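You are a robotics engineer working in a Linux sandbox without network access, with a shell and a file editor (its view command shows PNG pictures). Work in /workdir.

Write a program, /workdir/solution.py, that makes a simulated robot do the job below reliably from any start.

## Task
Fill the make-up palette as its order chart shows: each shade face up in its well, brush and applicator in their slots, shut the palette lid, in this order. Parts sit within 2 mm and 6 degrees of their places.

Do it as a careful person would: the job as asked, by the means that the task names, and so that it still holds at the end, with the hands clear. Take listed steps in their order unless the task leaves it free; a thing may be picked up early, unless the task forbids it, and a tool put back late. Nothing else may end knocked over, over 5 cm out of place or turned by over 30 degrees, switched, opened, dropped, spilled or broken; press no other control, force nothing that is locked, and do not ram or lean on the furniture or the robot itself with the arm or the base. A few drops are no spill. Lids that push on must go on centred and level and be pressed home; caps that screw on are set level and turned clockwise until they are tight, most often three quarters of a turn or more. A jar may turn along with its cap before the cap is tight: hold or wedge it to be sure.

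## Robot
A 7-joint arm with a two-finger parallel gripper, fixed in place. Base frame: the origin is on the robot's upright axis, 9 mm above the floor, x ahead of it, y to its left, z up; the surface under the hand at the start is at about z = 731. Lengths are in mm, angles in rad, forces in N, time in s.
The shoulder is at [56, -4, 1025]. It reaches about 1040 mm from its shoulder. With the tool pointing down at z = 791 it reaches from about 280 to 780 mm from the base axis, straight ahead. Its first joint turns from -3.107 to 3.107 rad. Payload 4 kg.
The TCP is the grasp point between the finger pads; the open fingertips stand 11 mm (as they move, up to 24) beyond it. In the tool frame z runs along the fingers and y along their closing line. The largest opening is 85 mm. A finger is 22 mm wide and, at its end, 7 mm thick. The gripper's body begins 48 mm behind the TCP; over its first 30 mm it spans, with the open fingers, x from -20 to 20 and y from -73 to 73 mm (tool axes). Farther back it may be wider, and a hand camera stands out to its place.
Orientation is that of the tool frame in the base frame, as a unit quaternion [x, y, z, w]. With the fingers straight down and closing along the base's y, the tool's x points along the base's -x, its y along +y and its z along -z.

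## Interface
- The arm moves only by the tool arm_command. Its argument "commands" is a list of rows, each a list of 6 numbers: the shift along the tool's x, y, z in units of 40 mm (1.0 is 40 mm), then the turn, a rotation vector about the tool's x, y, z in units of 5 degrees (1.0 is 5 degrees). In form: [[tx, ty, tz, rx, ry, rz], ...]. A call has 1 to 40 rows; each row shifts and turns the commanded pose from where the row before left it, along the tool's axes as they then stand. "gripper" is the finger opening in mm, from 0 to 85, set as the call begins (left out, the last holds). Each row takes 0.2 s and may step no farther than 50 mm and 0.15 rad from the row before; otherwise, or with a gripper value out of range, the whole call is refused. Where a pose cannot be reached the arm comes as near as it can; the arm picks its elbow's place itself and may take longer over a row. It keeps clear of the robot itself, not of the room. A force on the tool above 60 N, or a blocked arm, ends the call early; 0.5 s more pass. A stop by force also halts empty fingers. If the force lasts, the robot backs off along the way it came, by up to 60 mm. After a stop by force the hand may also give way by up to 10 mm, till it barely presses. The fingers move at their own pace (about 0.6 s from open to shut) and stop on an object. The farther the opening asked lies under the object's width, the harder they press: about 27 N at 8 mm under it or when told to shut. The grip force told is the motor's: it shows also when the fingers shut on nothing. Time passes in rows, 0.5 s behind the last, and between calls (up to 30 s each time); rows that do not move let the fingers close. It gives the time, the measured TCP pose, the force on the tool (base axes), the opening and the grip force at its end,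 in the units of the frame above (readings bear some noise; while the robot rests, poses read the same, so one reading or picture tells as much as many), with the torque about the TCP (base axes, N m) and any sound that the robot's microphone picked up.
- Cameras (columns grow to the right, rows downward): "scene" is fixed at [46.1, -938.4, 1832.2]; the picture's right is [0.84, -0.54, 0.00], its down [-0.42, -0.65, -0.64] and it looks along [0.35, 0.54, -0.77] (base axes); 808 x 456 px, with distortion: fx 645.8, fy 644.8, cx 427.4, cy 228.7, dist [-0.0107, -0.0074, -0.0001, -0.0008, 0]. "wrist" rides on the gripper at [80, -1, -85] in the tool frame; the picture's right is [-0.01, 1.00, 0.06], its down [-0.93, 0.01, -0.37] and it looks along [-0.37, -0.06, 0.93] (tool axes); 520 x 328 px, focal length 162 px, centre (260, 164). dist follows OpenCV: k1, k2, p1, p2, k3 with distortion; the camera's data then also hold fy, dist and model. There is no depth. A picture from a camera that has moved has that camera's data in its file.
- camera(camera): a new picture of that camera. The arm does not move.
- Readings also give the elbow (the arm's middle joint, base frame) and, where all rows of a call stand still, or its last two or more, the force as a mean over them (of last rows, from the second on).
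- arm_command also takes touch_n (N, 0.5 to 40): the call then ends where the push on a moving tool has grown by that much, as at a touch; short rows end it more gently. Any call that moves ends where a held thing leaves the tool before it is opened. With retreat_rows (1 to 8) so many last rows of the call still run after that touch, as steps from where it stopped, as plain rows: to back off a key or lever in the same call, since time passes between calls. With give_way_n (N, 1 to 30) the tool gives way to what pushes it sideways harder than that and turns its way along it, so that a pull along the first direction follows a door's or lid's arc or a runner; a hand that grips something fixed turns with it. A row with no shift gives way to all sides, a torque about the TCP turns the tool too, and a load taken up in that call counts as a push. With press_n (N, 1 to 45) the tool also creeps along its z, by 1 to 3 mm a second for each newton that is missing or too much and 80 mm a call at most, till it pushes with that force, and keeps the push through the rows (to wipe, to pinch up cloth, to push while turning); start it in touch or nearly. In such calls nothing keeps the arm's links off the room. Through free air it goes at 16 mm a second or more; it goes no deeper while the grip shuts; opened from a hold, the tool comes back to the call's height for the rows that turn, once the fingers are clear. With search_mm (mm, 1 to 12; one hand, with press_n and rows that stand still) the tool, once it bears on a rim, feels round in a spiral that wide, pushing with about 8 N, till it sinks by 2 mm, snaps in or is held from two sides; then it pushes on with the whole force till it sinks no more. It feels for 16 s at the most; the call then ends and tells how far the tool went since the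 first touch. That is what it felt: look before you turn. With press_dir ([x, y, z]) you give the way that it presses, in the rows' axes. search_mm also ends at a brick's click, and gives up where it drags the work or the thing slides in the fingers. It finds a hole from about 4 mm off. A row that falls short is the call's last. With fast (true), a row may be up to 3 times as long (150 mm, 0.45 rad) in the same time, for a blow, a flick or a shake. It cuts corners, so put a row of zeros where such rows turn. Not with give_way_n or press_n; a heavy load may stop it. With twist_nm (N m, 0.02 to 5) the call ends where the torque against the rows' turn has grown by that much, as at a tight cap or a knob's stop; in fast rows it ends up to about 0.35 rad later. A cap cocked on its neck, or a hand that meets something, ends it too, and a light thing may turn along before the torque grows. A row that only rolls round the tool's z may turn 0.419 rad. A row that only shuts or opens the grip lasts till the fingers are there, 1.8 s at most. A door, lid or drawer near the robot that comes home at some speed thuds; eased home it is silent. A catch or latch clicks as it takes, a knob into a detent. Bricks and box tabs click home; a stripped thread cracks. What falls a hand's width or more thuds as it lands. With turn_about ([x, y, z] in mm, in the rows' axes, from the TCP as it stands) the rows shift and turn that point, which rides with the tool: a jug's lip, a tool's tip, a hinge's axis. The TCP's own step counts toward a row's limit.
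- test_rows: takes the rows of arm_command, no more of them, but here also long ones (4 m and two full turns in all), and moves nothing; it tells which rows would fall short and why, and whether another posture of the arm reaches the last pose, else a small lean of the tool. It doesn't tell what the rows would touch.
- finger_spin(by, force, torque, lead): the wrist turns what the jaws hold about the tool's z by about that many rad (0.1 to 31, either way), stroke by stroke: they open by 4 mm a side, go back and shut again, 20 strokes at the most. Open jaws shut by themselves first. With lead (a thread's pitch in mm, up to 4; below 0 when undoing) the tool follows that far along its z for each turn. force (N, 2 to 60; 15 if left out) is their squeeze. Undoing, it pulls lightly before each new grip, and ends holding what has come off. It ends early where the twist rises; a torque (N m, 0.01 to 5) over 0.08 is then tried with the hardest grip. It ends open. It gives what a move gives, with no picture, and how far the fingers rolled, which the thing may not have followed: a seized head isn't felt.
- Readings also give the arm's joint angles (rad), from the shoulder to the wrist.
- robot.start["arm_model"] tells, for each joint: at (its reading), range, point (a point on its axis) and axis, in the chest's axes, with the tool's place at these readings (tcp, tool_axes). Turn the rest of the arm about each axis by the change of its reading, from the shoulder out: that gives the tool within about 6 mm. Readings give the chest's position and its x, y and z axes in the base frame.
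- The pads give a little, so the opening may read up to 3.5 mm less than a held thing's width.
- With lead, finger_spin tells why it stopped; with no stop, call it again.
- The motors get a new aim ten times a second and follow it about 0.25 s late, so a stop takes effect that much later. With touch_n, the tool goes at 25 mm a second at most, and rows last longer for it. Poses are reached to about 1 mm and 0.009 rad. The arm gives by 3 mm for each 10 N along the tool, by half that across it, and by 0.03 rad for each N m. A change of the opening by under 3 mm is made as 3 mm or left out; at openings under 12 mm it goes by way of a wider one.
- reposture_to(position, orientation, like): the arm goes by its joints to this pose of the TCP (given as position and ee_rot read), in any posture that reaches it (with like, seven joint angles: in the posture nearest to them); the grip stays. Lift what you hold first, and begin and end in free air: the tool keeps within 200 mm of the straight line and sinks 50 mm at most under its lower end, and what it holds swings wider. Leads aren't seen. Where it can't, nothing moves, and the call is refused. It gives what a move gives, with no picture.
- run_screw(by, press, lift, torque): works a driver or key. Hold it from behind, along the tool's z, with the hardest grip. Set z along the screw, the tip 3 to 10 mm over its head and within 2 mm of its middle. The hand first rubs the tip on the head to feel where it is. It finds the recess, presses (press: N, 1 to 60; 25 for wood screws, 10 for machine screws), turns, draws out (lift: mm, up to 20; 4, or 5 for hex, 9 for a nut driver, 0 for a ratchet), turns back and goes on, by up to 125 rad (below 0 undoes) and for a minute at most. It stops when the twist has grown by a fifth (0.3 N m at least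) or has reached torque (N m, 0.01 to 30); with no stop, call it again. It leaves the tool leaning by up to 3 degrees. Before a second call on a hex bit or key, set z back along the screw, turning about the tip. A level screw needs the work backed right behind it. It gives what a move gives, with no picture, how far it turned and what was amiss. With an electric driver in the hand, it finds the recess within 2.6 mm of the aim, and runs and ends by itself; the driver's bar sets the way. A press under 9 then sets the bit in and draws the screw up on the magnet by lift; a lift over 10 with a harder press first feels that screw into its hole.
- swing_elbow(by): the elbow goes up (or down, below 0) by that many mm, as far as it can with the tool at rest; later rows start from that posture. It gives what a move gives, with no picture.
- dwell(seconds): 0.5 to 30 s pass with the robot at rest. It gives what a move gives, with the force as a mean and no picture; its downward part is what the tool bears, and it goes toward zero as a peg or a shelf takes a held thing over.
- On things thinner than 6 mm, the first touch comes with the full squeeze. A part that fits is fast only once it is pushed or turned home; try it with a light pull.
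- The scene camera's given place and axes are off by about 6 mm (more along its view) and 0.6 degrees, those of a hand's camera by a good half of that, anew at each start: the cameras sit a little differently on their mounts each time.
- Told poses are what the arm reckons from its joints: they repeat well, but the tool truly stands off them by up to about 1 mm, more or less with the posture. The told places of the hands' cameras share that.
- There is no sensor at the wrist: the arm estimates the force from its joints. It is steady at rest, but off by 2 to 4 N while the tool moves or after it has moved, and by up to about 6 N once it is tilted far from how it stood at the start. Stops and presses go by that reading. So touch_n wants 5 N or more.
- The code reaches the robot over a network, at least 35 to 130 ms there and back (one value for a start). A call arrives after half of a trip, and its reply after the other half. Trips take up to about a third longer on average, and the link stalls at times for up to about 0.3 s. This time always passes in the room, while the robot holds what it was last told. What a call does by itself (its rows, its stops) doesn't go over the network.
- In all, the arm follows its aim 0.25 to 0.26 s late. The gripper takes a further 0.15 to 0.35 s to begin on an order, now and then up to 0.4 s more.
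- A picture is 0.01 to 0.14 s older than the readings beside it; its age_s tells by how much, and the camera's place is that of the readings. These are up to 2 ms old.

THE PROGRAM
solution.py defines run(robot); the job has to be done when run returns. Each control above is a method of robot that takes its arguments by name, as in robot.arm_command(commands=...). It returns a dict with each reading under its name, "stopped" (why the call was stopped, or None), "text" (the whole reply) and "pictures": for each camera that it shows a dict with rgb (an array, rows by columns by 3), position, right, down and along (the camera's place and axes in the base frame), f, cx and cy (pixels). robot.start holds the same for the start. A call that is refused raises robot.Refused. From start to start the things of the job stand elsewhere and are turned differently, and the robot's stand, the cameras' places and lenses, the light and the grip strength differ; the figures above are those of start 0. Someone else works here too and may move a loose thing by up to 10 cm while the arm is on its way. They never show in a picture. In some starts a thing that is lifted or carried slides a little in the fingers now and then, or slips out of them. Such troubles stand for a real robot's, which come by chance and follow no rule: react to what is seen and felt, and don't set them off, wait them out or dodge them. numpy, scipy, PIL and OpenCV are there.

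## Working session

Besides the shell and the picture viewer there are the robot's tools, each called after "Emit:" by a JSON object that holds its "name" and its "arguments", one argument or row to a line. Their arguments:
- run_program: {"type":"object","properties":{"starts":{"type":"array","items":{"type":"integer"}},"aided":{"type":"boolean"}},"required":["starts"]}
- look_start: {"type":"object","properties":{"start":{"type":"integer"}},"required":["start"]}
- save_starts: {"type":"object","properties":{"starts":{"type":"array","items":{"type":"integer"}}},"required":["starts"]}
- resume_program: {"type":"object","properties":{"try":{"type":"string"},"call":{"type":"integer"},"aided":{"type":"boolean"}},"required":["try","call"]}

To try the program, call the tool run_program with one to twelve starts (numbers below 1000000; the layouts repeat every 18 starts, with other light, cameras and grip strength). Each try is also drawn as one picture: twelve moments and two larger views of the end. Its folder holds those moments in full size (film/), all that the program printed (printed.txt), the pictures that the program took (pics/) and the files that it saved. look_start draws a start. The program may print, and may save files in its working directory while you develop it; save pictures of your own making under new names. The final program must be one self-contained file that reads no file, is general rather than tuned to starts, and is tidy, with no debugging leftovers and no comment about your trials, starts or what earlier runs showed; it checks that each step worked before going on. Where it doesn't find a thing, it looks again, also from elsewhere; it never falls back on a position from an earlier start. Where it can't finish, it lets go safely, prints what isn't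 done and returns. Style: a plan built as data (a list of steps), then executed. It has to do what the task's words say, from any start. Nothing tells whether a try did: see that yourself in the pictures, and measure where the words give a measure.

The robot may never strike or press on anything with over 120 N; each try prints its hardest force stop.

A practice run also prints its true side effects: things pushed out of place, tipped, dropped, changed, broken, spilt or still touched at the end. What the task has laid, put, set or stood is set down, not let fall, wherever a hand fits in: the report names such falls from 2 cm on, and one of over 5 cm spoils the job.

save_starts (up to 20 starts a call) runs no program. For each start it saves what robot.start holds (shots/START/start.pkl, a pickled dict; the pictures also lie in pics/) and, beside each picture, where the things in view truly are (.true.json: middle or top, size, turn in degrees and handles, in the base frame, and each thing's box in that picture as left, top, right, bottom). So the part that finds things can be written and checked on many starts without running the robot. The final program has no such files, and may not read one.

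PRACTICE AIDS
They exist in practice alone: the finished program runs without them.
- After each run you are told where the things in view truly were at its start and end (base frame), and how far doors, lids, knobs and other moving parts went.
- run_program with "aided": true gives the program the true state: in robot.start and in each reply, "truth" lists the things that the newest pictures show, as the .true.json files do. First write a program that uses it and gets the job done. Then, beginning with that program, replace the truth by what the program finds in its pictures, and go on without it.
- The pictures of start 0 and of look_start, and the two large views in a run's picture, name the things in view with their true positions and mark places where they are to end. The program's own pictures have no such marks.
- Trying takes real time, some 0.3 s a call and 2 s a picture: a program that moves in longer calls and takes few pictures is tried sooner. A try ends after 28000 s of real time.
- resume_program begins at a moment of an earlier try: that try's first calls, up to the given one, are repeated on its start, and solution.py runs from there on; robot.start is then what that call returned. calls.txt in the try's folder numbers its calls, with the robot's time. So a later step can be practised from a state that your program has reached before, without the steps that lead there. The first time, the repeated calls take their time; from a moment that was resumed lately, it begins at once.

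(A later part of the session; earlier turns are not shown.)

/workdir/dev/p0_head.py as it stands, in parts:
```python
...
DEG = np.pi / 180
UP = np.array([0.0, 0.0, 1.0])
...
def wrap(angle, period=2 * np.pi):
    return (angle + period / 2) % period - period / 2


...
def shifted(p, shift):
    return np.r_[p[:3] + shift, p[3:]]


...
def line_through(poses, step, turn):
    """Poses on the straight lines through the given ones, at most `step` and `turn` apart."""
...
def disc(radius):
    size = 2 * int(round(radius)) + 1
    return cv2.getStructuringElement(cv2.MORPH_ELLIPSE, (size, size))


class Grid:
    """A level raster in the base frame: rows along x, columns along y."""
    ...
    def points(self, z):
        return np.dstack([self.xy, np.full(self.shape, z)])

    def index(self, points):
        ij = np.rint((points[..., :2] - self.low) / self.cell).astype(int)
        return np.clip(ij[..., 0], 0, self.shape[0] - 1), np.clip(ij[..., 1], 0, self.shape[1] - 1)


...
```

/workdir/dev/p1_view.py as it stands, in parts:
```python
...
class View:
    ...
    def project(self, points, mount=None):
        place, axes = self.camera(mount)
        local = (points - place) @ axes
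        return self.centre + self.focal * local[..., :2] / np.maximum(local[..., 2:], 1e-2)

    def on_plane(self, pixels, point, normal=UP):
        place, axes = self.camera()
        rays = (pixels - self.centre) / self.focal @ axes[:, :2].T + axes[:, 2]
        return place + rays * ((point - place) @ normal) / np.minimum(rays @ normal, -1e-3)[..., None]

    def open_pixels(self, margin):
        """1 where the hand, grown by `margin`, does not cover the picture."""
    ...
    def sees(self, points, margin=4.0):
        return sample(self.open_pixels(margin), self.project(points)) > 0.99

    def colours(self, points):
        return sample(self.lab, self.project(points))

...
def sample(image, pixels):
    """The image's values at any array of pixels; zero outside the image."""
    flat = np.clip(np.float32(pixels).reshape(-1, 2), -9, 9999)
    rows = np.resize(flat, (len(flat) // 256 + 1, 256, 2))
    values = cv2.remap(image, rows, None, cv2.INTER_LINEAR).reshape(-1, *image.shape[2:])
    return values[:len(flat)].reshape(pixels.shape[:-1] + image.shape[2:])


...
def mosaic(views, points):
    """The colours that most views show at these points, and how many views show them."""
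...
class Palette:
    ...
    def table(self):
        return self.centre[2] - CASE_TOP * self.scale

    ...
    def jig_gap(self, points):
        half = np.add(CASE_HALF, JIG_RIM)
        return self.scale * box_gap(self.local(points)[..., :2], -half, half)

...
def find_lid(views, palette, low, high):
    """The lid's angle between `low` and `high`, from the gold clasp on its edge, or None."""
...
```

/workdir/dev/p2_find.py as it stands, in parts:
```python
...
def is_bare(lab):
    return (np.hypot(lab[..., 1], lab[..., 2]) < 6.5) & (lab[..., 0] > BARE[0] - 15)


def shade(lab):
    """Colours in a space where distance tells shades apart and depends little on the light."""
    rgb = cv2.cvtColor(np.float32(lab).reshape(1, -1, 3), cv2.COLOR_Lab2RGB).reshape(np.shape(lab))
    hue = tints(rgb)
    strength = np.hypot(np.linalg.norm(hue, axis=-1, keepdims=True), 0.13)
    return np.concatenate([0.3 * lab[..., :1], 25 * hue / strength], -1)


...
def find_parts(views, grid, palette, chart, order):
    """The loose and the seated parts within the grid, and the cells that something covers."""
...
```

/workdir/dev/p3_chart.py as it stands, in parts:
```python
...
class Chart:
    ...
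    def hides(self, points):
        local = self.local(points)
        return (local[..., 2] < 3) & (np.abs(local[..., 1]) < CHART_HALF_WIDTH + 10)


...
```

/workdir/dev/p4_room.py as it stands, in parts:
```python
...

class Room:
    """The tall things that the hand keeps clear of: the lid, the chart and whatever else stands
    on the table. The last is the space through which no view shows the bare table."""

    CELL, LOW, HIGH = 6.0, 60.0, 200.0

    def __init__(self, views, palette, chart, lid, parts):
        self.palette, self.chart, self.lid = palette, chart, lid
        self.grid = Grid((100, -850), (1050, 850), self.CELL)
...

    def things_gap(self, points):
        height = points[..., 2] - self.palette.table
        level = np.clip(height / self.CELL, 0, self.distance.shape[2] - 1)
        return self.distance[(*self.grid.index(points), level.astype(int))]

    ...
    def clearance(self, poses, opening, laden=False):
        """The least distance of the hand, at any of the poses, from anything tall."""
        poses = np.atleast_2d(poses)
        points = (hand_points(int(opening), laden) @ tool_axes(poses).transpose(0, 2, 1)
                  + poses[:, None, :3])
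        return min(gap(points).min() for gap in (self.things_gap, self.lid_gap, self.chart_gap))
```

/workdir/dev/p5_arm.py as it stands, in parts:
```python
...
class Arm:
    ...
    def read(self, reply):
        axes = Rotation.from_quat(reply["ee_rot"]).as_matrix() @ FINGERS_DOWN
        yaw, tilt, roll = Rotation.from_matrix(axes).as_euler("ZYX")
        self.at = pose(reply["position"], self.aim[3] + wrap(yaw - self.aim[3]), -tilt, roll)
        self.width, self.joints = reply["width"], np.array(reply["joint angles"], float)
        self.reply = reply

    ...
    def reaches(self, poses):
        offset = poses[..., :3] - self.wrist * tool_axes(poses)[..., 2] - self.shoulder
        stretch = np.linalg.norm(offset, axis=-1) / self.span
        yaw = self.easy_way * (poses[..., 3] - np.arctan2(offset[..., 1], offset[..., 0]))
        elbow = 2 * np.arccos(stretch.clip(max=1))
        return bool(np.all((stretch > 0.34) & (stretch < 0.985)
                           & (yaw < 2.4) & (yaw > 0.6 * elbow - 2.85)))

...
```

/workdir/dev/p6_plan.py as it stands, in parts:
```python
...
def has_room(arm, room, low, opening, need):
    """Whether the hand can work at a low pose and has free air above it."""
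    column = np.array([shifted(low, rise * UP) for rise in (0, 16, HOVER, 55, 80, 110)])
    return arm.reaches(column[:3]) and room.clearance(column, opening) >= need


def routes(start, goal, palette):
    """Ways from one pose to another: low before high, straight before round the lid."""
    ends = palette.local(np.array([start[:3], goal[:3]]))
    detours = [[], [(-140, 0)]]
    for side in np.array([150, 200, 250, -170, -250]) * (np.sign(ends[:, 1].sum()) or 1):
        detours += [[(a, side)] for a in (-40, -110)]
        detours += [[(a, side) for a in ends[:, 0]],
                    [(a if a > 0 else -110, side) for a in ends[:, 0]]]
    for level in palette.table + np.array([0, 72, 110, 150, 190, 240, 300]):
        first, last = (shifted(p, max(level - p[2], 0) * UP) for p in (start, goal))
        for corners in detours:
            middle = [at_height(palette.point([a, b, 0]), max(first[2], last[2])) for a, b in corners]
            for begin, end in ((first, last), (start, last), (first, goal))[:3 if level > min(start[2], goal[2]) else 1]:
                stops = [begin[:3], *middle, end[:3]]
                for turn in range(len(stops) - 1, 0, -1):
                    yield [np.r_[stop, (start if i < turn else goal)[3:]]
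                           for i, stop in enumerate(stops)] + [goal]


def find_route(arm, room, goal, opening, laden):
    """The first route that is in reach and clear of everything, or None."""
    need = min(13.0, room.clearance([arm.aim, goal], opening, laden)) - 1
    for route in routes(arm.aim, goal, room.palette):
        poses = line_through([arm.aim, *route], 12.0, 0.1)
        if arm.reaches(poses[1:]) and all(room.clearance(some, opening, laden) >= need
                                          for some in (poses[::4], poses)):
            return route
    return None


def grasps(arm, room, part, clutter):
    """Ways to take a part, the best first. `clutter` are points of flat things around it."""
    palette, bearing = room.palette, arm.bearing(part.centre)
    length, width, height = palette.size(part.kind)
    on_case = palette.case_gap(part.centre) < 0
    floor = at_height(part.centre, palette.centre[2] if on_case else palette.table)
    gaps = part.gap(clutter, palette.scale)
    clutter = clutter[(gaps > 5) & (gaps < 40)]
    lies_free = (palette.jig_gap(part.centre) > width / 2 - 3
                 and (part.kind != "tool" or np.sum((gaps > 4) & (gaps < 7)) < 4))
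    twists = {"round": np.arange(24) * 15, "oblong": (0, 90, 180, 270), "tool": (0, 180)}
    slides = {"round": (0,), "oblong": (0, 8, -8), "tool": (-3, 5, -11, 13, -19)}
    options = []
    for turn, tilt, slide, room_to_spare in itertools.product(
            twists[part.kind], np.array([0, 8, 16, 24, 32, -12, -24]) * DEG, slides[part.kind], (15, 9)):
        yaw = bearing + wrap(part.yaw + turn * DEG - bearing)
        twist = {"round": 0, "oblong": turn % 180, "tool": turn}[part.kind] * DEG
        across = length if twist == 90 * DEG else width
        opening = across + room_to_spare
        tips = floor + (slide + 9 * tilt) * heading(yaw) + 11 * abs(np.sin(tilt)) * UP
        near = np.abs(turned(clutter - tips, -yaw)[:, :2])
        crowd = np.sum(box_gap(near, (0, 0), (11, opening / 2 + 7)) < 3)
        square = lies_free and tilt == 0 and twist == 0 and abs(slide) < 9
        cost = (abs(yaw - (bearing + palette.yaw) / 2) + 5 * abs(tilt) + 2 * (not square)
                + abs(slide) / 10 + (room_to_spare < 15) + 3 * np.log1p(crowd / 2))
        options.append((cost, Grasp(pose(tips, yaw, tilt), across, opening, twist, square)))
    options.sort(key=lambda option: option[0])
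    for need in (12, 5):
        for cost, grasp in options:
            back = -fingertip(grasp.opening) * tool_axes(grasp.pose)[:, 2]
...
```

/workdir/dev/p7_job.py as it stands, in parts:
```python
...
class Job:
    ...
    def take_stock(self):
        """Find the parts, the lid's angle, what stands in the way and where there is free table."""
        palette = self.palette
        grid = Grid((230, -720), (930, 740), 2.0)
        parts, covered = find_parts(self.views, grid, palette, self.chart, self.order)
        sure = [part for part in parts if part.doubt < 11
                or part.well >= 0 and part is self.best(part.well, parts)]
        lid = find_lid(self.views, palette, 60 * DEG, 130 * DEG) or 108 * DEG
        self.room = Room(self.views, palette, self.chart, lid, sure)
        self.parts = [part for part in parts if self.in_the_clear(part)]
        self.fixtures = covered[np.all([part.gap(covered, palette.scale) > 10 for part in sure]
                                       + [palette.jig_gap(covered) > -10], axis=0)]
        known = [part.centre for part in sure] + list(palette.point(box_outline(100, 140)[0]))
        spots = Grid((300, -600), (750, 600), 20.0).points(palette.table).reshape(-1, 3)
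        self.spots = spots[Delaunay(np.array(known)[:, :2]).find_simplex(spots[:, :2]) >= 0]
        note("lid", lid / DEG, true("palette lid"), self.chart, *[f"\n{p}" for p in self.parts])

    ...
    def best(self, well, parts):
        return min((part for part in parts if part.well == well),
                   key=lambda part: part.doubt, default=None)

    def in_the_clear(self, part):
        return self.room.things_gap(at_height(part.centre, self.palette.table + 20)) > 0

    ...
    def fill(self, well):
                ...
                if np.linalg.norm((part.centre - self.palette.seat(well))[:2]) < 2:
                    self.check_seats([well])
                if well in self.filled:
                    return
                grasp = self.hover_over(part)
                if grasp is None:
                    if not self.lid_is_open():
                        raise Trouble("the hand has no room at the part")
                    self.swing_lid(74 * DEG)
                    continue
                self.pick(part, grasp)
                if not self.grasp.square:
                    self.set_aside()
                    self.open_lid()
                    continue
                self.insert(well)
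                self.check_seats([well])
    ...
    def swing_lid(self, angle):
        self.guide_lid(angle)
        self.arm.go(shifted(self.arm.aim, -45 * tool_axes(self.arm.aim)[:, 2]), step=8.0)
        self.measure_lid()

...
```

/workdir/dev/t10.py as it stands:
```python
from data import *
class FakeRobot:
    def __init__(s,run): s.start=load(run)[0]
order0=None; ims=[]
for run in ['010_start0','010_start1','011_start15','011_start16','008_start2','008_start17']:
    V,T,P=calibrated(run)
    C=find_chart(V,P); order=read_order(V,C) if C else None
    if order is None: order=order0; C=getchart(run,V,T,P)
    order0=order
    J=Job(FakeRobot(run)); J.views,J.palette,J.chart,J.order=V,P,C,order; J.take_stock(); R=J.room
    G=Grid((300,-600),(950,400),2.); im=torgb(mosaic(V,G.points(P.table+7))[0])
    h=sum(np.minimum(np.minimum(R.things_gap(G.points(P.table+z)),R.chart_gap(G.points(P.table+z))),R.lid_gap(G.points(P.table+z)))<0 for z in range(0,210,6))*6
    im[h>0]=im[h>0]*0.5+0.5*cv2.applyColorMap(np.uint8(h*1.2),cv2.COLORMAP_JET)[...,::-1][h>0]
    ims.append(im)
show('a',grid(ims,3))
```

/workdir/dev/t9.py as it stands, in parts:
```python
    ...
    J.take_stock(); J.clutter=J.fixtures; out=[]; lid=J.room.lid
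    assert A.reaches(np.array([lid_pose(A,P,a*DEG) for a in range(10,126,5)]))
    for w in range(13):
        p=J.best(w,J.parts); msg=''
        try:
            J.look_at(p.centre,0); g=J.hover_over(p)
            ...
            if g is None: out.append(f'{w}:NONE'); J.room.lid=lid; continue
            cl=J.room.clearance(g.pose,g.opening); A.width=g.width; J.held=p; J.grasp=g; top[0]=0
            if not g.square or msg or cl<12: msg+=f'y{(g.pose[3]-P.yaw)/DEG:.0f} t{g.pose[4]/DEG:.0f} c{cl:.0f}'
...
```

View /workdir/v/a.png

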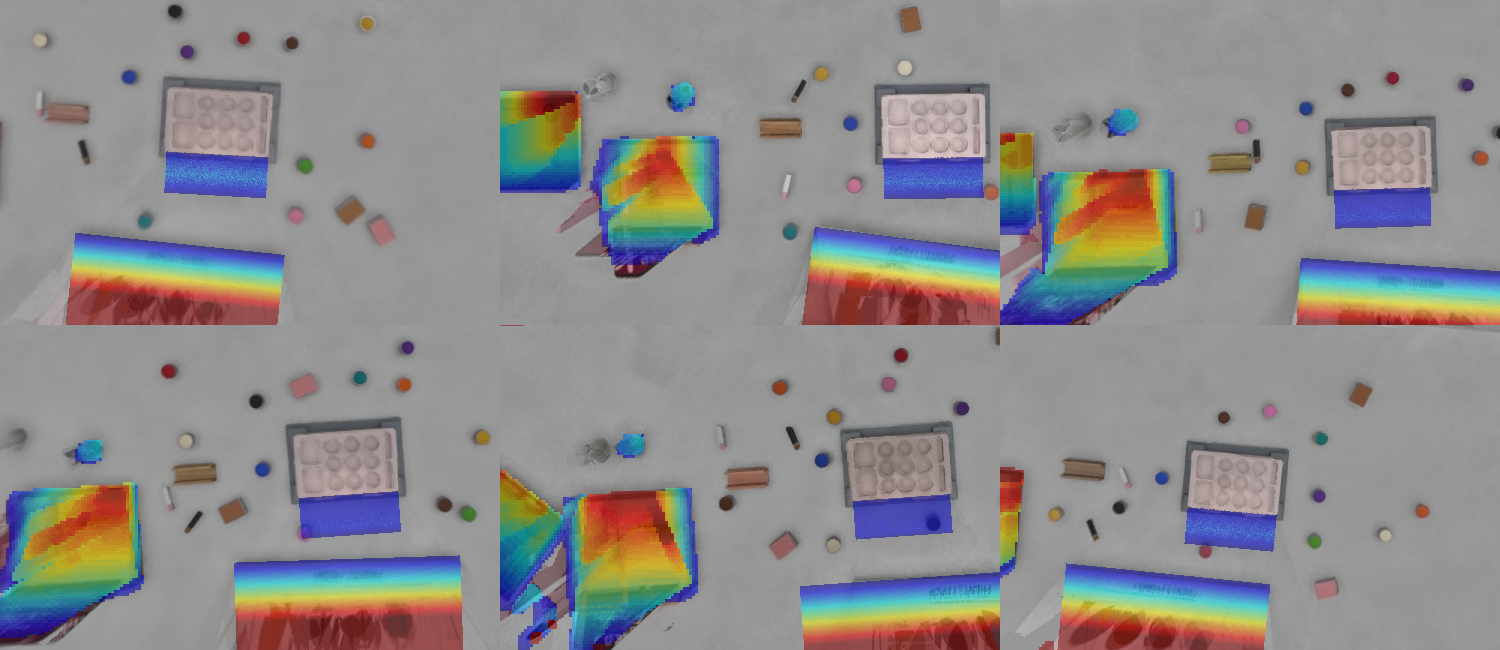

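```bash
cd /workdir/dev; python - <<'E'
s=open('p4_room.py').read()
a=s.index('class Room:'); b=s.index('    def things_gap')
s=s[:a]+'''def flat_pixels(views, level):
    """For each view, the pixels that show something low: the other views agree on its colour."""
    grid = Grid((100, -850), (1050, 850), 4.0)
    floor = grid.points(level)
    usual, count = mosaic(views, floor)
    agrees = [view.sees(floor)
              & (np.linalg.norm(shade(view.colours(floor)) - shade(usual), axis=-1) < 6)
              for view in views]
    flat = np.sum(agrees, axis=0) >= np.maximum(3, 0.75 * count)
    pixels = np.dstack(np.indices(views[0].rgb.shape[:2])[::-1])
    return [(flat & agree)[grid.index(view.on_plane(pixels, level * UP))]
            for view, agree in zip(views, agrees)]


class Room:
    """The tall things that the hand keeps clear of: the lid, the chart and whatever else stands
    on the table. The last is the space through which no view shows the table or a flat thing."""

    CELL, LOW, HIGH = 6.0, 54.0, 200.0

    def __init__(self, views, palette, chart, lid):
        self.palette, self.chart, self.lid = palette, chart, lid
        self.grid = Grid((100, -850), (1050, 850), self.CELL)
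        floor = self.grid.points(palette.table)

        def carve(cells, height, see_through):
            cells = cells.copy()
            for view, image in zip(views, see_through):
                cells[cells] = sample(image, view.project(floor[cells] + height * UP)) < 0.5
            return cells

        bare = [is_bare(view.lab) for view in views]
        flat = np.logical_or(bare, flat_pixels(views, palette.table + 7))
        bare, flat = ([cv2.erode(np.float32(mask), disc(1)) * view.open_pixels(4.0)
                       for view, mask in zip(views, masks)] for masks in (bare, flat))
        covered = (np.any([view.sees(floor) for view in views], axis=0) & ~chart.hides(floor)
                   & (np.linalg.norm(self.grid.xy, axis=-1) > 320) & (palette.jig_gap(floor) > 10))
        solid = []
        for height in np.arange(0, self.HIGH + 60, self.CELL):
            covered = carve(covered, height, bare) & (height <= self.HIGH)
            solid.append(carve(covered, height, flat) if height > 15 else covered)
        things, _ = ndimage.label(np.dstack(solid))
        high = np.bincount(things[..., int(self.LOW / self.CELL):].ravel(), minlength=things.max() + 1)
        self.distance = (ndimage.distance_transform_edt((things == 0) | (high[things] < 8)) - 1) * self.CELL

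'''+s[b:]
s=s.replace('''        """The least distance of the hand, at any of the poses, from anything tall."""''','''        """For each pose, the hand's least distance from anything tall."""''')
s=s.replace("return min(gap(points).min() for gap in (self.things_gap, self.lid_gap, self.chart_gap))","return np.min([gap(points) for gap in (self.things_gap, self.lid_gap, self.chart_gap)],\n                      axis=(0, 2))")
open('p4_room.py','w').write(s)
s=open('p5_arm.py').read()
s=s.replace('''        return bool(np.all((stretch > 0.34) & (stretch < 0.985)
                           & (yaw < 2.4) & (yaw > 0.6 * elbow - 2.85)))''','''        return (stretch > 0.34) & (stretch < 0.985) & (np.abs(yaw - 0.6 * elbow) < 2.75)''')
open('p5_arm.py','w').write(s)
s=open('p6_plan.py').read()
a=s.index('def routes('); b=s.index('def grasps(')
s=s[:a]+'''def find_route(arm, room, goal, opening, laden):
    """Poses that lead to the goal in reach and clear of everything, or None. Where the straight
    line is blocked, trees of random steps grow from both ends; a load stays low if it can."""
    ends = np.array([arm.aim, goal])
    tight = room.clearance(ends, opening, laden)

    def distances(poses, other):
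        return np.linalg.norm((poses - other) * [1, 1, 1, 80, 160, 160], axis=-1)

    def advance(start, target):
        """The last clear pose on the line to the target, and whether it is the target."""
        poses = line_through([start, target], 10.0, 0.09)
        need = (tight + 0.1 * distances(poses[:, None], ends)).min(1).clip(max=14) - 1.5
        good = arm.reaches(poses) & (room.clearance(poses, opening, laden) >= need)
        good[0] = True
        return poses[good.argmin() - 1], good.all()

    def straighten(path):
        if len(path) == 1:
            return []
        last = next((k for k in range(len(path) - 1, 1, -1) if advance(path[0], path[k])[1]), 1)
        return [path[last]] + straighten(path[last:])

    if advance(*ends)[1]:
        return [goal]
    low = np.r_[ends[:, :2].min(0) - 200, ends[:, 2].min(), ends[:, 3].min() - 0.7, 0, 0]
    high = np.r_[ends[:, :2].max(0) + 200, ends[:, 2].max(), ends[:, 3].max() + 0.7, 0.4, 0]
    random, trees = np.random.default_rng(0), ([[ends[0]]], [[ends[1]]])
    for count in range(900):
        target = random.uniform(low, shifted(high, (0 if laden and count < 500 else 150) * UP))
        for tree, stride in ((trees[count % 2], 70), (trees[1 - count % 2], 2000)):
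            gaps = distances(np.array([path[-1] for path in tree]), target)
            path = tree[gaps.argmin()]
            share = stride / max(gaps.min(), stride)
            target, arrived = advance(path[-1], path[-1] + share * (target - path[-1]))
            if np.array_equal(target, path[-1]):
                break
            tree.append(path + [target])
        else:
            if arrived:
                return straighten(line_through(trees[0][-1] + trees[1][-1][-2::-1], 40.0, 0.4))
    return None


'''+s[b:]
s=s.replace("return arm.reaches(column[:3]) and room.clearance(column, opening) >= need","return arm.reaches(column[:3]).all() and room.clearance(column, opening).min() >= need")
s=s.replace('''        yaw = bearing + wrap(part.yaw + turn * DEG - bearing)
''','''        middle = bearing + 0.6 * arm.easy_way
        yaw = middle + wrap(part.yaw + turn * DEG - middle)
''')
open('p6_plan.py','w').write(s)
s=open('p7_job.py').read()
a=s.index('        grid = Grid((230'); b=s.index('        self.fixtures = covered')
s=s[:a]+'''        lid = find_lid(self.views, palette, 60 * DEG, 130 * DEG) or 108 * DEG
        self.room = Room(self.views, palette, self.chart, lid)
        parts, covered = find_parts(self.views, Grid((230, -720), (930, 740), 2.0), palette,
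                                    self.chart, self.order)
        self.parts = [part for part in parts if self.in_the_clear(part)]
        sure = [part for part in self.parts
                if part.doubt < 11 or part is self.best(part.well, self.parts)]
'''+s[b:]
s=s.replace("self.swing_lid(74 * DEG)","self.swing_lid(62 * DEG)")
open('p7_job.py','w').write(s)
s=open('t9.py').read()
s=s.replace("range(10,126,5)]))","range(10,126,5)])).all()").replace("81*DEG","69*DEG").replace("cl=J.room.clearance(g.pose,g.opening)","cl=J.room.clearance(g.pose,g.opening)[0]").replace("p=J.best(w,J.parts); msg=''","p=J.best(w,J.parts); msg=''\n        if p is None: out.append(f'{w}:MISSING'); continue")
open('t9.py','w').write(s)
E
python t10.py; python t9.py
```

```text
0 4:y18 t8 c9 | 12:y3 t0 c40 7
1 3:y44 t16 c14 | 4:y29 t8 c13 | 5:LID y-31 t8 c17 | 6:y29 t24 c124 7
14 0:y-5 t8 c68 | 2:y-5 t16 c49 | 5:LID y55 t0 c19 7
3 0:y35 t16 c19 | 3:y-70 t24 c16 | 7:LID y-40 t-24 c16 7
5 2:LID y13 t0 c13 | 7:LID y13 t0 c14 | 10:y13 t8 c80 6
6 0:y72 t24 c19 | 5:y17 t24 c24 | 8:y17 t8 c66 | 11:y12 t8 c13 6
15 0:y58 t8 c120 | 2:y13 t8 c175 | 11:y-2 t0 c127 5
16 3:LID y41 t0 c15 6
2 1:MISSING | 2:y86 t16 c13 | 7:LID y161 t0 c12 6
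4 0:y-1 t8 c95 | 1:y9 t8 c78 | 5:y4 t8 c13 5
7 0:LID y-39 t0 c14 | 5:y1 t8 c16 | 8:y16 t16 c71 | 9:LID y1 t8 c7 6
13 1:y66 t16 c118 | 4:y11 t16 c28 | 5:y-4 t8 c39 5
17 0:y25 t16 c21 | 8:y-25 t16 c27 | 9:LID y-55 t0 c20 | 11:y35 t24 c26 6
12 1:y59 t16 c27 | 4:y29 t8 c162 | 7:y89 t-12 c5 | 12:MISSING 5
8 11:y-6 t0 c129 | 12:y14 t32 c28 5
9 3:LID y32 t0 c17 | 5:y2 t24 c6 | 10:y-58 t8 c19 6
10 4:y-60 t24 c17 | 9:y15 t8 c138 5
11 0:y-58 t16 c6 | 6:y-13 t8 c20 | 11:y22 t0 c118 5
```

View /workdir/v/a.png

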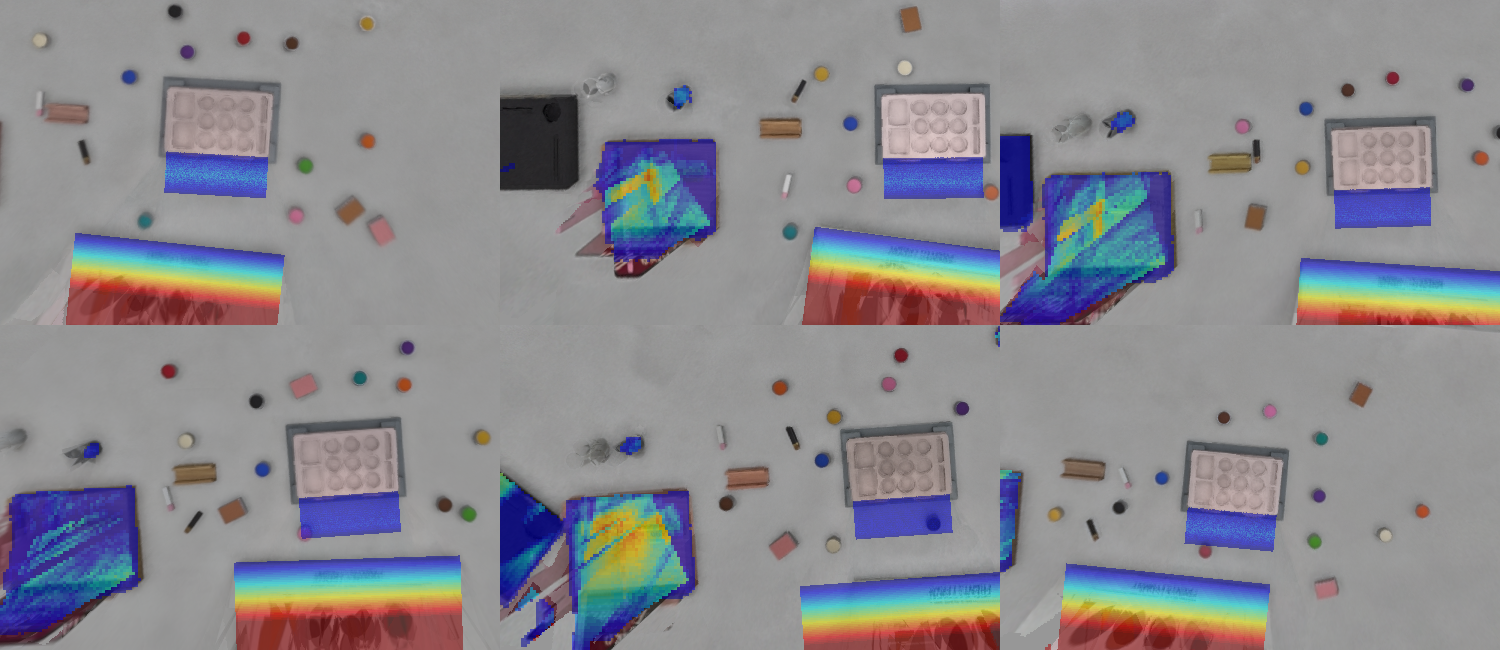

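```bash
cd /workdir/dev && wc -l p*.py devlog.py && cat build.sh && cat p0_head.py p1_view.py
```

```text
  181 p0_head.py
  276 p1_view.py
  162 p2_find.py
   71 p3_chart.py
   78 p4_room.py
  111 p5_arm.py
  111 p6_plan.py
  507 p7_job.py
   42 devlog.py
 1539 total
cd /workdir/dev; cat p[0-9]*.py devlog.py > ../solution.py; python -m py_compile ../solution.py
"""Fill a make-up palette as its order chart shows, then shut its lid.

The hand camera surveys the table, is calibrated on the palette and reads the chart. The order
becomes a list of steps, and each step checks its own outcome. Lengths are in mm, angles in rad.
A pose is [x, y, z, yaw, tilt, roll]; with all angles zero the fingers point down and the camera
is on the robot's side of the hand.
"""
import itertools
from dataclasses import dataclass, field, replace
from functools import cached_property, lru_cache

import cv2
import numpy as np
from scipy import ndimage
from scipy.optimize import least_squares
from scipy.spatial import Delaunay, cKDTree
from scipy.spatial.transform import Rotation

DEG = np.pi / 180
UP = np.array([0.0, 0.0, 1.0])
FINGERS_DOWN = np.diag([-1.0, 1.0, -1.0])
SEEN_BOXES = 10                         # so many boxes of the hand can show in its camera
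TABLE_GUESS = 740.0                     # only for the first look; the height is then measured
BARE = np.array([62.5, 0.0, 0.0])       # Lab colour of the table in a balanced picture

# The product's proportions at scale 1; its real scale is measured. In the palette's own axes the
# first runs from the front edge to the hinge, the second to the left.
CASE_HALF = (60.0, 95.0)
CASE_TOP = 15.0
HINGE = 61.5
JIG_RIM = 16.0
LID_LENGTH, LID_THICKNESS, LID_STOP = 122.0, 8.0, 125 * DEG
CLASP = (125.5, 5.0)                    # out from the hinge, and over the lid's inner side
WELL_DEPTH, WELL_PLAY = 4.6, 0.6
PART_SIZE = {"round": (28.0, 28.0, 8.0), "oblong": (46.0, 34.0, 8.0), "tool": (48.0, 10.0, 6.0)}
PAN_RIM = 0.7
HANDLE_MIDDLE, HANDLE_END, TIP_MIDDLE = (-7.0, 0.0, 0.0), 10.0, (18.5, 0.0, 0.0)
CHART_HALF_WIDTH, CHART_TOP = 125.0, 100.0
WELLS = ([("oblong", a, -63.5) for a in (27.0, -27.0)]
         + [("round", a, b) for b in (47.0, -23.0, 12.0) for a in (35.0, 0.0, -35.0)]
         + [("tool", a, 77.3) for a in (27.0, -27.0)])


class Trouble(Exception):
    """A step did not work out."""


# ------------------------------------------------------------------------------------ geometry

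def wrap(angle, period=2 * np.pi):
    return (angle + period / 2) % period - period / 2


def heading(yaw):
    return np.array([np.cos(yaw), np.sin(yaw), 0.0])


def turned(points, yaw):
    """Points turned about the upright axis."""
    c, s = np.cos(yaw), np.sin(yaw)
    return np.asarray(points, float) @ np.array([[c, s, 0], [-s, c, 0], [0, 0, 1]])


def at_height(point, z):
    return np.array([point[0], point[1], z], float)


def pose(point, yaw=0.0, tilt=0.0, roll=0.0):
    return np.array([point[0], point[1], point[2], yaw, tilt, roll], float)


def shifted(p, shift):
    return np.r_[p[:3] + shift, p[3:]]


def tool_axes(p):
    """The tool's axes, as columns, for one pose or many."""
    angles = np.asarray(p)[..., 3:] * [1, -1, 1]
    return Rotation.from_euler("ZYX", angles).as_matrix() @ FINGERS_DOWN


def line_through(poses, step, turn):
    """Poses on the straight lines through the given ones, at most `step` and `turn` apart."""
    path = [np.array(poses[:1])]
    for a, b in zip(poses[:-1], poses[1:]):
        count = max(np.linalg.norm(b[:3] - a[:3]) / step, np.abs(b[3:] - a[3:]).sum() / turn)
        path.append(np.linspace(a, b, int(np.ceil(count)) + 1)[1:])
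    return np.vstack(path)


def box_gap(points, low, high):
    """Distance of points from a box; below zero inside it."""
    beyond = np.maximum(np.subtract(low, points), np.subtract(points, high))
    return np.linalg.norm(beyond.clip(0), axis=-1) + beyond.max(-1).clip(max=0)


def circle_outline(radius, count=32):
    """Points and outward normals of a level circle."""
    normals = np.array([heading(a) for a in np.arange(count) * 2 * np.pi / count])
    return radius * normals, normals


def box_outline(half_length, half_width, corner=2.0, spacing=2.5):
    """Points and outward normals of a level rectangle, without its corners."""
    points, normals = [], []
    for side in range(4):
        out, half = (half_length, half_width) if side % 2 == 0 else (half_width, half_length)
        normal, along = heading(side * np.pi / 2), heading((side + 1) * np.pi / 2)
        count = max(3, int(2 * (half - corner) / spacing) + 1)
        for t in np.linspace(corner - half, half - corner, count):
            points.append(out * normal + t * along)
            normals.append(normal)
    return np.array(points), np.array(normals)


def part_outline(kind, grow=0.0):
    length, width, _ = PART_SIZE[kind]
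    if kind == "round":
        return circle_outline(width / 2 + grow)
    return box_outline(length / 2 + grow, width / 2 + grow)


def disc(radius):
    size = 2 * int(round(radius)) + 1
    return cv2.getStructuringElement(cv2.MORPH_ELLIPSE, (size, size))


class Grid:
    """A level raster in the base frame: rows along x, columns along y."""

    def __init__(self, low, high, cell):
        self.low, self.cell = np.array(low[:2], float), cell
        xs, ys = (np.arange(low[i], high[i], cell) for i in (0, 1))
        self.xy = np.stack(np.meshgrid(xs, ys, indexing="ij"), -1)
        self.shape = self.xy.shape[:2]

    def points(self, z):
        return np.dstack([self.xy, np.full(self.shape, z)])

    def index(self, points):
        ij = np.rint((points[..., :2] - self.low) / self.cell).astype(int)
        return np.clip(ij[..., 0], 0, self.shape[0] - 1), np.clip(ij[..., 1], 0, self.shape[1] - 1)


# ---------------------------------------------------------------------------------------- hand

def fingertip(opening):
    """How far the fingertips stand beyond the TCP."""
    return float(np.interp(opening, [0, 12, 30, 45, 60, 72, 85],
                           [23.8, 23.9, 23.2, 21.3, 18.5, 15.4, 10.8]))


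def hand_boxes(opening):
    """The hand as boxes (low corner, high corner) in the tool frame, from the fingers back."""
    tip, gap = fingertip(opening), opening / 2
    finger = [(11, 7, tip - 19, tip), (11, 13, tip - 38, tip - 19),
              (14, 22, tip - 46, tip - 36), (20, 31, tip - 68, tip - 43)]
    boxes = []
    for half, thick, back, front in finger:
        boxes.append(((-half, gap, back), (half, gap + thick, front)))
        boxes.append(((-half, -gap - thick, back), (half, -gap, front)))
    knuckle = max(64.0, gap + 31)
    return boxes + [((-20, -knuckle, -95), (20, knuckle, -50)),
                    ((-38, -38, -140), (38, 38, -80)),
                    ((-58, -20, -130), (-38, 20, -78)),
                    ((62, -20, -120), (105, 20, -73)),
                    ((38, -48, -170), (82, 48, -120)),
                    ((-42, -42, -300), (42, 42, -140))]


@lru_cache(maxsize=None)
def hand_points(opening, laden):
    """Points on the hand's surface, and on that of the largest part if it is `laden`."""
    tip = fingertip(opening)
    load = [((-28, -opening / 2, tip - 5), (28, opening / 2, tip + 6))] if laden else []
    points = []
    for low, high in hand_boxes(opening) + load:
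        ticks = [np.linspace(a, b, int((b - a) / 14) + 2) for a, b in zip(low, high)]
        box = np.array(list(itertools.product(*ticks)))
        points.append(box[np.any((box == low) | (box == high), axis=1)])
    return np.vstack(points)


# -------------------------------------------------------------------------------------- vision

@dataclass
class Lens:
    """What is learnt about the hand camera: the error of its mount (a shift and a turn in its
    own axes) and the tint that it gives the bare table."""
    mount: np.ndarray = field(default_factory=lambda: np.zeros(6))
    tint: np.ndarray = field(default_factory=lambda: np.zeros(3))


class View:
    """A picture of the hand camera, with the pose and the opening at which it was taken."""

    def __init__(self, picture, tool, opening, lens):
        self.rgb = np.asarray(picture["rgb"], np.float32)
        self.told_place = np.array(picture["position"], float)
        self.told_axes = np.array([picture[k] for k in ("right", "down", "along")], float).T
        self.focal = picture["f"]
        self.centre = np.array([picture["cx"], picture["cy"]]) - 0.5
        self.tool, self.opening, self.lens = tool, opening, lens
        self.masks = {}

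    def camera(self, mount=None):
        mount = self.lens.mount if mount is None else mount
        return (self.told_place + self.told_axes @ mount[:3],
                self.told_axes @ cv2.Rodrigues(mount[3:])[0])

    @property
    def place(self):
        return self.camera()[0]

    def project(self, points, mount=None):
        place, axes = self.camera(mount)
        local = (points - place) @ axes
        return self.centre + self.focal * local[..., :2] / np.maximum(local[..., 2:], 1e-2)

    def on_plane(self, pixels, point, normal=UP):
        place, axes = self.camera()
        rays = (pixels - self.centre) / self.focal @ axes[:, :2].T + axes[:, 2]
        return place + rays * ((point - place) @ normal) / np.minimum(rays @ normal, -1e-3)[..., None]

    def open_pixels(self, margin):
        """1 where the hand, grown by `margin`, does not cover the picture."""
        if margin not in self.masks:
            mask = np.zeros(self.rgb.shape[:2], np.float32)
            mask[1:-1, 1:-1] = 1
            axes = tool_axes(self.tool)
            for low, high in hand_boxes(self.opening)[:SEEN_BOXES]:
                limits = zip(np.subtract(low, margin), np.add(high, margin))
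                corners = np.array(list(itertools.product(*limits))) @ axes.T + self.tool[:3]
                pixels = np.clip(self.project(corners), -4000, 4000)
                cv2.fillConvexPoly(mask, cv2.convexHull(np.rint(pixels).astype(np.int32)), 0)
            self.masks[margin] = mask
        return self.masks[margin]

    def sees(self, points, margin=4.0):
        return sample(self.open_pixels(margin), self.project(points)) > 0.99

    def colours(self, points):
        return sample(self.lab, self.project(points))

    @cached_property
    def coarse(self):
        """Logarithms of the colours at a quarter of the size, and where they may show the table."""
        logs = np.log(cv2.blur(self.rgb, (5, 5))[2::4, 2::4] + 2)
        rows, columns = np.indices(logs.shape[:2]) * 4 + 2
        spots = self.on_plane(np.dstack([columns, rows]), TABLE_GUESS * UP)
        span = np.linalg.norm(spots[..., :2], axis=-1)
        return logs, (span > 280) & (span < 1000) & (self.open_pixels(4.0)[2::4, 2::4] > 0)

    @cached_property
    def lab(self):
        """Lab colours as they would be in even light on a neutral grey table."""
        logs, usable = self.coarse
        plain = usable & (np.linalg.norm(tints(logs) - self.lens.tint, axis=-1) < 0.06)
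        level = np.percentile(logs[plain if plain.sum() > 50 else usable].mean(1), 60)
        table = np.float32(self.lens.tint + np.full(logs.shape, level))
        for sigma in (20, 10, 5):
            excess = logs - table
            plain = np.float32(usable & (np.linalg.norm(tints(excess), axis=-1) < 0.04)
                               & (np.abs(excess.mean(-1)) < 0.25))
            table += (cv2.GaussianBlur(excess * plain[..., None], (0, 0), sigma)
                      / (cv2.GaussianBlur(plain, (0, 0), sigma)[..., None] + 0.05))
        table = np.exp(cv2.resize(table, self.rgb.shape[1::-1]))
        return cv2.cvtColor(np.clip(0.6 * self.rgb / table, 0, 1), cv2.COLOR_RGB2Lab)


def tints(logs):
    return logs - logs.mean(-1, keepdims=True)


def table_tint(views):
    """The commonest tint among the brighter pixels."""
    logs = np.vstack([view.coarse[0][view.coarse[1]] for view in views])
    spread = tints(logs[logs.sum(1) > np.percentile(logs.sum(1), 30)])
    tint = np.median(spread, axis=0)
    for _ in range(4):
        distance = np.linalg.norm(spread - tint, axis=1)
        tint = spread[distance <= np.percentile(distance, 60)].mean(0)
    return tint


def sample(image, pixels):
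    """The image's values at any array of pixels; zero outside the image."""
    flat = np.clip(np.float32(pixels).reshape(-1, 2), -9, 9999)
    rows = np.resize(flat, (len(flat) // 256 + 1, 256, 2))
    values = cv2.remap(image, rows, None, cv2.INTER_LINEAR).reshape(-1, *image.shape[2:])
    return values[:len(flat)].reshape(pixels.shape[:-1] + image.shape[2:])


def find_edges(view, image, points, normals, span, least, margin=1.5):
    """Look along each outline normal, `span` pixels each way, for the steepest rise of `image`.
    Gives the indices of the points that have one, its pixels and the normals in the picture."""
    pixels = view.project(points)
    along = view.project(points + 0.3 * np.cross(UP, normals)) - pixels
    across = along[:, ::-1] * [1, -1]
    across /= np.maximum(np.linalg.norm(across, axis=1, keepdims=True), 1e-9)
    across *= np.sign(np.sum(across * (view.project(points + 0.3 * normals) - pixels), 1))[:, None]
    steps = np.arange(-span - 1.5, span + 1.51, 0.25)
    lines = pixels[:, None] + steps[:, None] * across[:, None]
    seen = sample(view.open_pixels(margin), lines).min(1) > 0.99
    slope = 4 * ndimage.gaussian_filter1d(sample(image, lines), 2.2, axis=1, order=1)[:, 5:-5]
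    best = slope.argmax(1)
    found = np.flatnonzero(seen & (best > 0) & (best < slope.shape[1] - 1) & (slope.max(1) > least))
    before, peak, after = (slope[found, best[found] + k] for k in (-1, 0, 1))
    offset = steps[5 + best[found]] + 0.125 * (before - after) / (before - 2 * peak + after - 1e-9)
    return found, pixels[found] + offset[:, None] * across[found], across[found]


def mosaic(views, points):
    """The colours that most views show at these points, and how many views show them."""
    seen = np.array([view.sees(points) for view in views])
    layers = np.sort(np.where(seen[..., None], [view.colours(points) for view in views], np.inf), 0)
    count = seen.sum(0)
    middle = [np.take_along_axis(layers, k[None, ..., None], 0)[0]
              for k in (np.maximum(count - 1, 0) // 2, count // 2)]
    return np.float32(np.where(count[..., None] > 0, sum(middle) / 2, BARE)), count


# ------------------------------------------------------------------------------------- palette

@dataclass
class Palette:
    centre: np.ndarray      # middle of the case's top face
    yaw: float              # direction from the front edge to the hinge
    scale: float

    @property
    def table(self):
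        return self.centre[2] - CASE_TOP * self.scale

    def point(self, local):
        return self.centre + self.scale * turned(local, self.yaw)

    def local(self, points):
        return turned(points - self.centre, -self.yaw) / self.scale

    def size(self, kind):
        return self.scale * np.array(PART_SIZE[kind])

    def seat(self, well):
        """The middle of the top face of the part that sits in this well."""
        kind, a, b = WELLS[well]
        return self.point([a, b, PART_SIZE[kind][2] - WELL_DEPTH])

    def part_top(self, kind, point):
        """How high the top of a part is that lies flat at this place."""
        if self.case_gap(point) > 0:
            return self.table + self.size(kind)[2]
        seats = np.array([self.seat(i) for i, well in enumerate(WELLS) if well[0] == kind])
        if np.linalg.norm((seats - point)[:, :2], axis=1).min() < 4:
            return seats[0, 2]
        return self.centre[2] + self.size(kind)[2]

    def case_gap(self, points):
        return self.scale * box_gap(self.local(points)[..., :2], np.negative(CASE_HALF), CASE_HALF)

    def jig_gap(self, points):
        half = np.add(CASE_HALF, JIG_RIM)
        return self.scale * box_gap(self.local(points)[..., :2], -half, half)

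    def on_lid(self, angle, out, side=0.0, over=0.0):
        """The point `out` from the hinge and `over` the lid's inner side, with the lid at `angle`."""
        c, s = np.cos(angle), np.sin(angle)
        return self.point(np.stack(np.broadcast_arrays(
            HINGE - out * c + over * s, side, out * s + over * c), -1))


def spot_palette(views):
    """Rough place of the palette: a pink plate in a dark frame. Gives it with a score up to 2."""
    grid = Grid((250, -650), (950, 650), 4.0)
    lab, _ = mosaic(views, grid.points(TABLE_GUESS + CASE_TOP))
    dark = np.clip((56 - lab[..., 0]) / 10, 0, 1) * (lab[..., 0] > 20) * (lab[..., 1] < 4)
    pink = np.clip(lab[..., 1] / 5, 0, 1) * (lab[..., 1] < 20) * (lab[..., 2] < 14)
    offsets = Grid((-160, -160), (161, 161), grid.cell).points(0.0)
    best = (-np.inf, None)
    for yaw, scale in itertools.product(np.arange(-90, 90, 3) * DEG, (0.92, 1.0, 1.08)):
        beyond = (np.abs(turned(offsets, -yaw)[..., :2]) / scale - CASE_HALF).max(-1)
        inside, frame, around = (((beyond > a) & (beyond <= b)).astype(np.float32)
                                 for a, b in ((-99, 0), (2, 12), (20, 32)))
        inside, frame, around = (m / m.sum() for m in (inside, frame, around))
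        score = (cv2.filter2D(pink.astype(np.float32), -1, inside - frame)
                 + cv2.filter2D(dark.astype(np.float32), -1, frame - around))
        spot = np.unravel_index(score.argmax(), score.shape)
        if score[spot] > best[0]:
            centre = at_height(grid.xy[spot], TABLE_GUESS + CASE_TOP)
            facing = yaw if heading(yaw) @ centre > 0 else wrap(yaw + np.pi)
            best = (score[spot], Palette(centre, facing, scale))
    return best[1], best[0]


def palette_edges(view, palette, empty, span, margin=1.5):
    """Edges of the case and of its empty wells: their points in the palette, pixels and normals."""
    light = np.log(view.lab[..., 0] + 10)
    points, normals = box_outline(*CASE_HALF, corner=8.0, spacing=3.0)
    far = np.sum((palette.local(view.place) - points) * normals, 1) < 0
    outlines = [(points[far], normals[far], -light - 0.02 * view.lab[..., 1], 0.04)]
    if len(empty):
        rims = [part_outline(WELLS[i][0], WELL_PLAY) for i in empty]
        outlines.append((np.vstack([p + [*WELLS[i][1:], 0] for i, (p, _) in zip(empty, rims)]),
                         np.vstack([n for _, n in rims]), light, 0.02))
    edges = []
    for points, normals, image, least in outlines:
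        found, pixels, across = find_edges(view, image, palette.point(points),
                                           turned(normals, palette.yaw), span, least, margin)
        edges.append((points[found], pixels, across))
    return [np.vstack(column) for column in zip(*edges)]


def fit_palette(views, palette, empty, spans, free):
    """Fit the first `free` of: x, y, yaw, height, scale and the camera's mount, to the edges.
    Gives the palette, the share of the edges that agree with it, and their number."""
    mount = views[0].lens.mount
    state = np.r_[palette.centre[:2], palette.yaw, palette.centre[2], palette.scale, mount]
    doubt = np.array([30, 30, 0.3, 20, 0.1, 5, 5, 8, 0.01, 0.01, 0.01])[:free]
    prior = np.r_[state[:5], np.zeros(6)][:free]

    def unpack(values):
        full = np.r_[values, state[free:]]
        return Palette(full[[0, 1, 3]], full[2], full[4]), full[5:]

    def misses(values, edges):
        guess, guess_mount = unpack(values)
        return np.concatenate(
            [np.sum((view.project(guess.point(local), guess_mount) - pixels) * across, 1)
             for view, (local, pixels, across) in zip(views, edges)]
            + [0.3 * (values - prior) / doubt])

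    for span in spans:
        edges = [palette_edges(view, palette, empty, span, 1.5 if span < 3 else 5) for view in views]
        fit = least_squares(misses, state[:free], x_scale=doubt, loss="cauchy",
                            f_scale=0.2 * span, args=(edges,))
        state[:free] = fit.x
        palette, mount[:] = unpack(fit.x)
    agree = np.abs(fit.fun[:-free]) < 0.7
    return palette, agree.sum() / max(len(agree), 1), agree.sum()


def find_lid(views, palette, low, high):
    """The lid's angle between `low` and `high`, from the gold clasp on its edge, or None."""
    angles = np.arange(low, high, 0.5 * DEG)
    middles = palette.on_lid(angles[:, None], CLASP[0], 0.0, CLASP[1])
    left = palette.scale * heading(palette.yaw + np.pi / 2)
    score = 0.0
    for view in views:
        across = np.cross(middles - view.place, left)
        across *= 9 / np.linalg.norm(across, axis=-1, keepdims=True)
        points = np.hstack([middles + np.outer([-13, -6, 0, 6, 13, -25, 25], left),
                            middles - across, middles + across])
        gold = view.colours(points)[..., 2]
        excess = np.sort(gold[:, :5], 1)[:, 1] - np.sort(gold[:, 5:], 1)[:, 2]
        score += np.clip(excess, 0, 15) * view.sees(points, 1.5).all(1)
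    score = ndimage.gaussian_filter1d(score, 2.0)
    return min(angles[score.argmax()], LID_STOP) if score.max() > 12 else None
```

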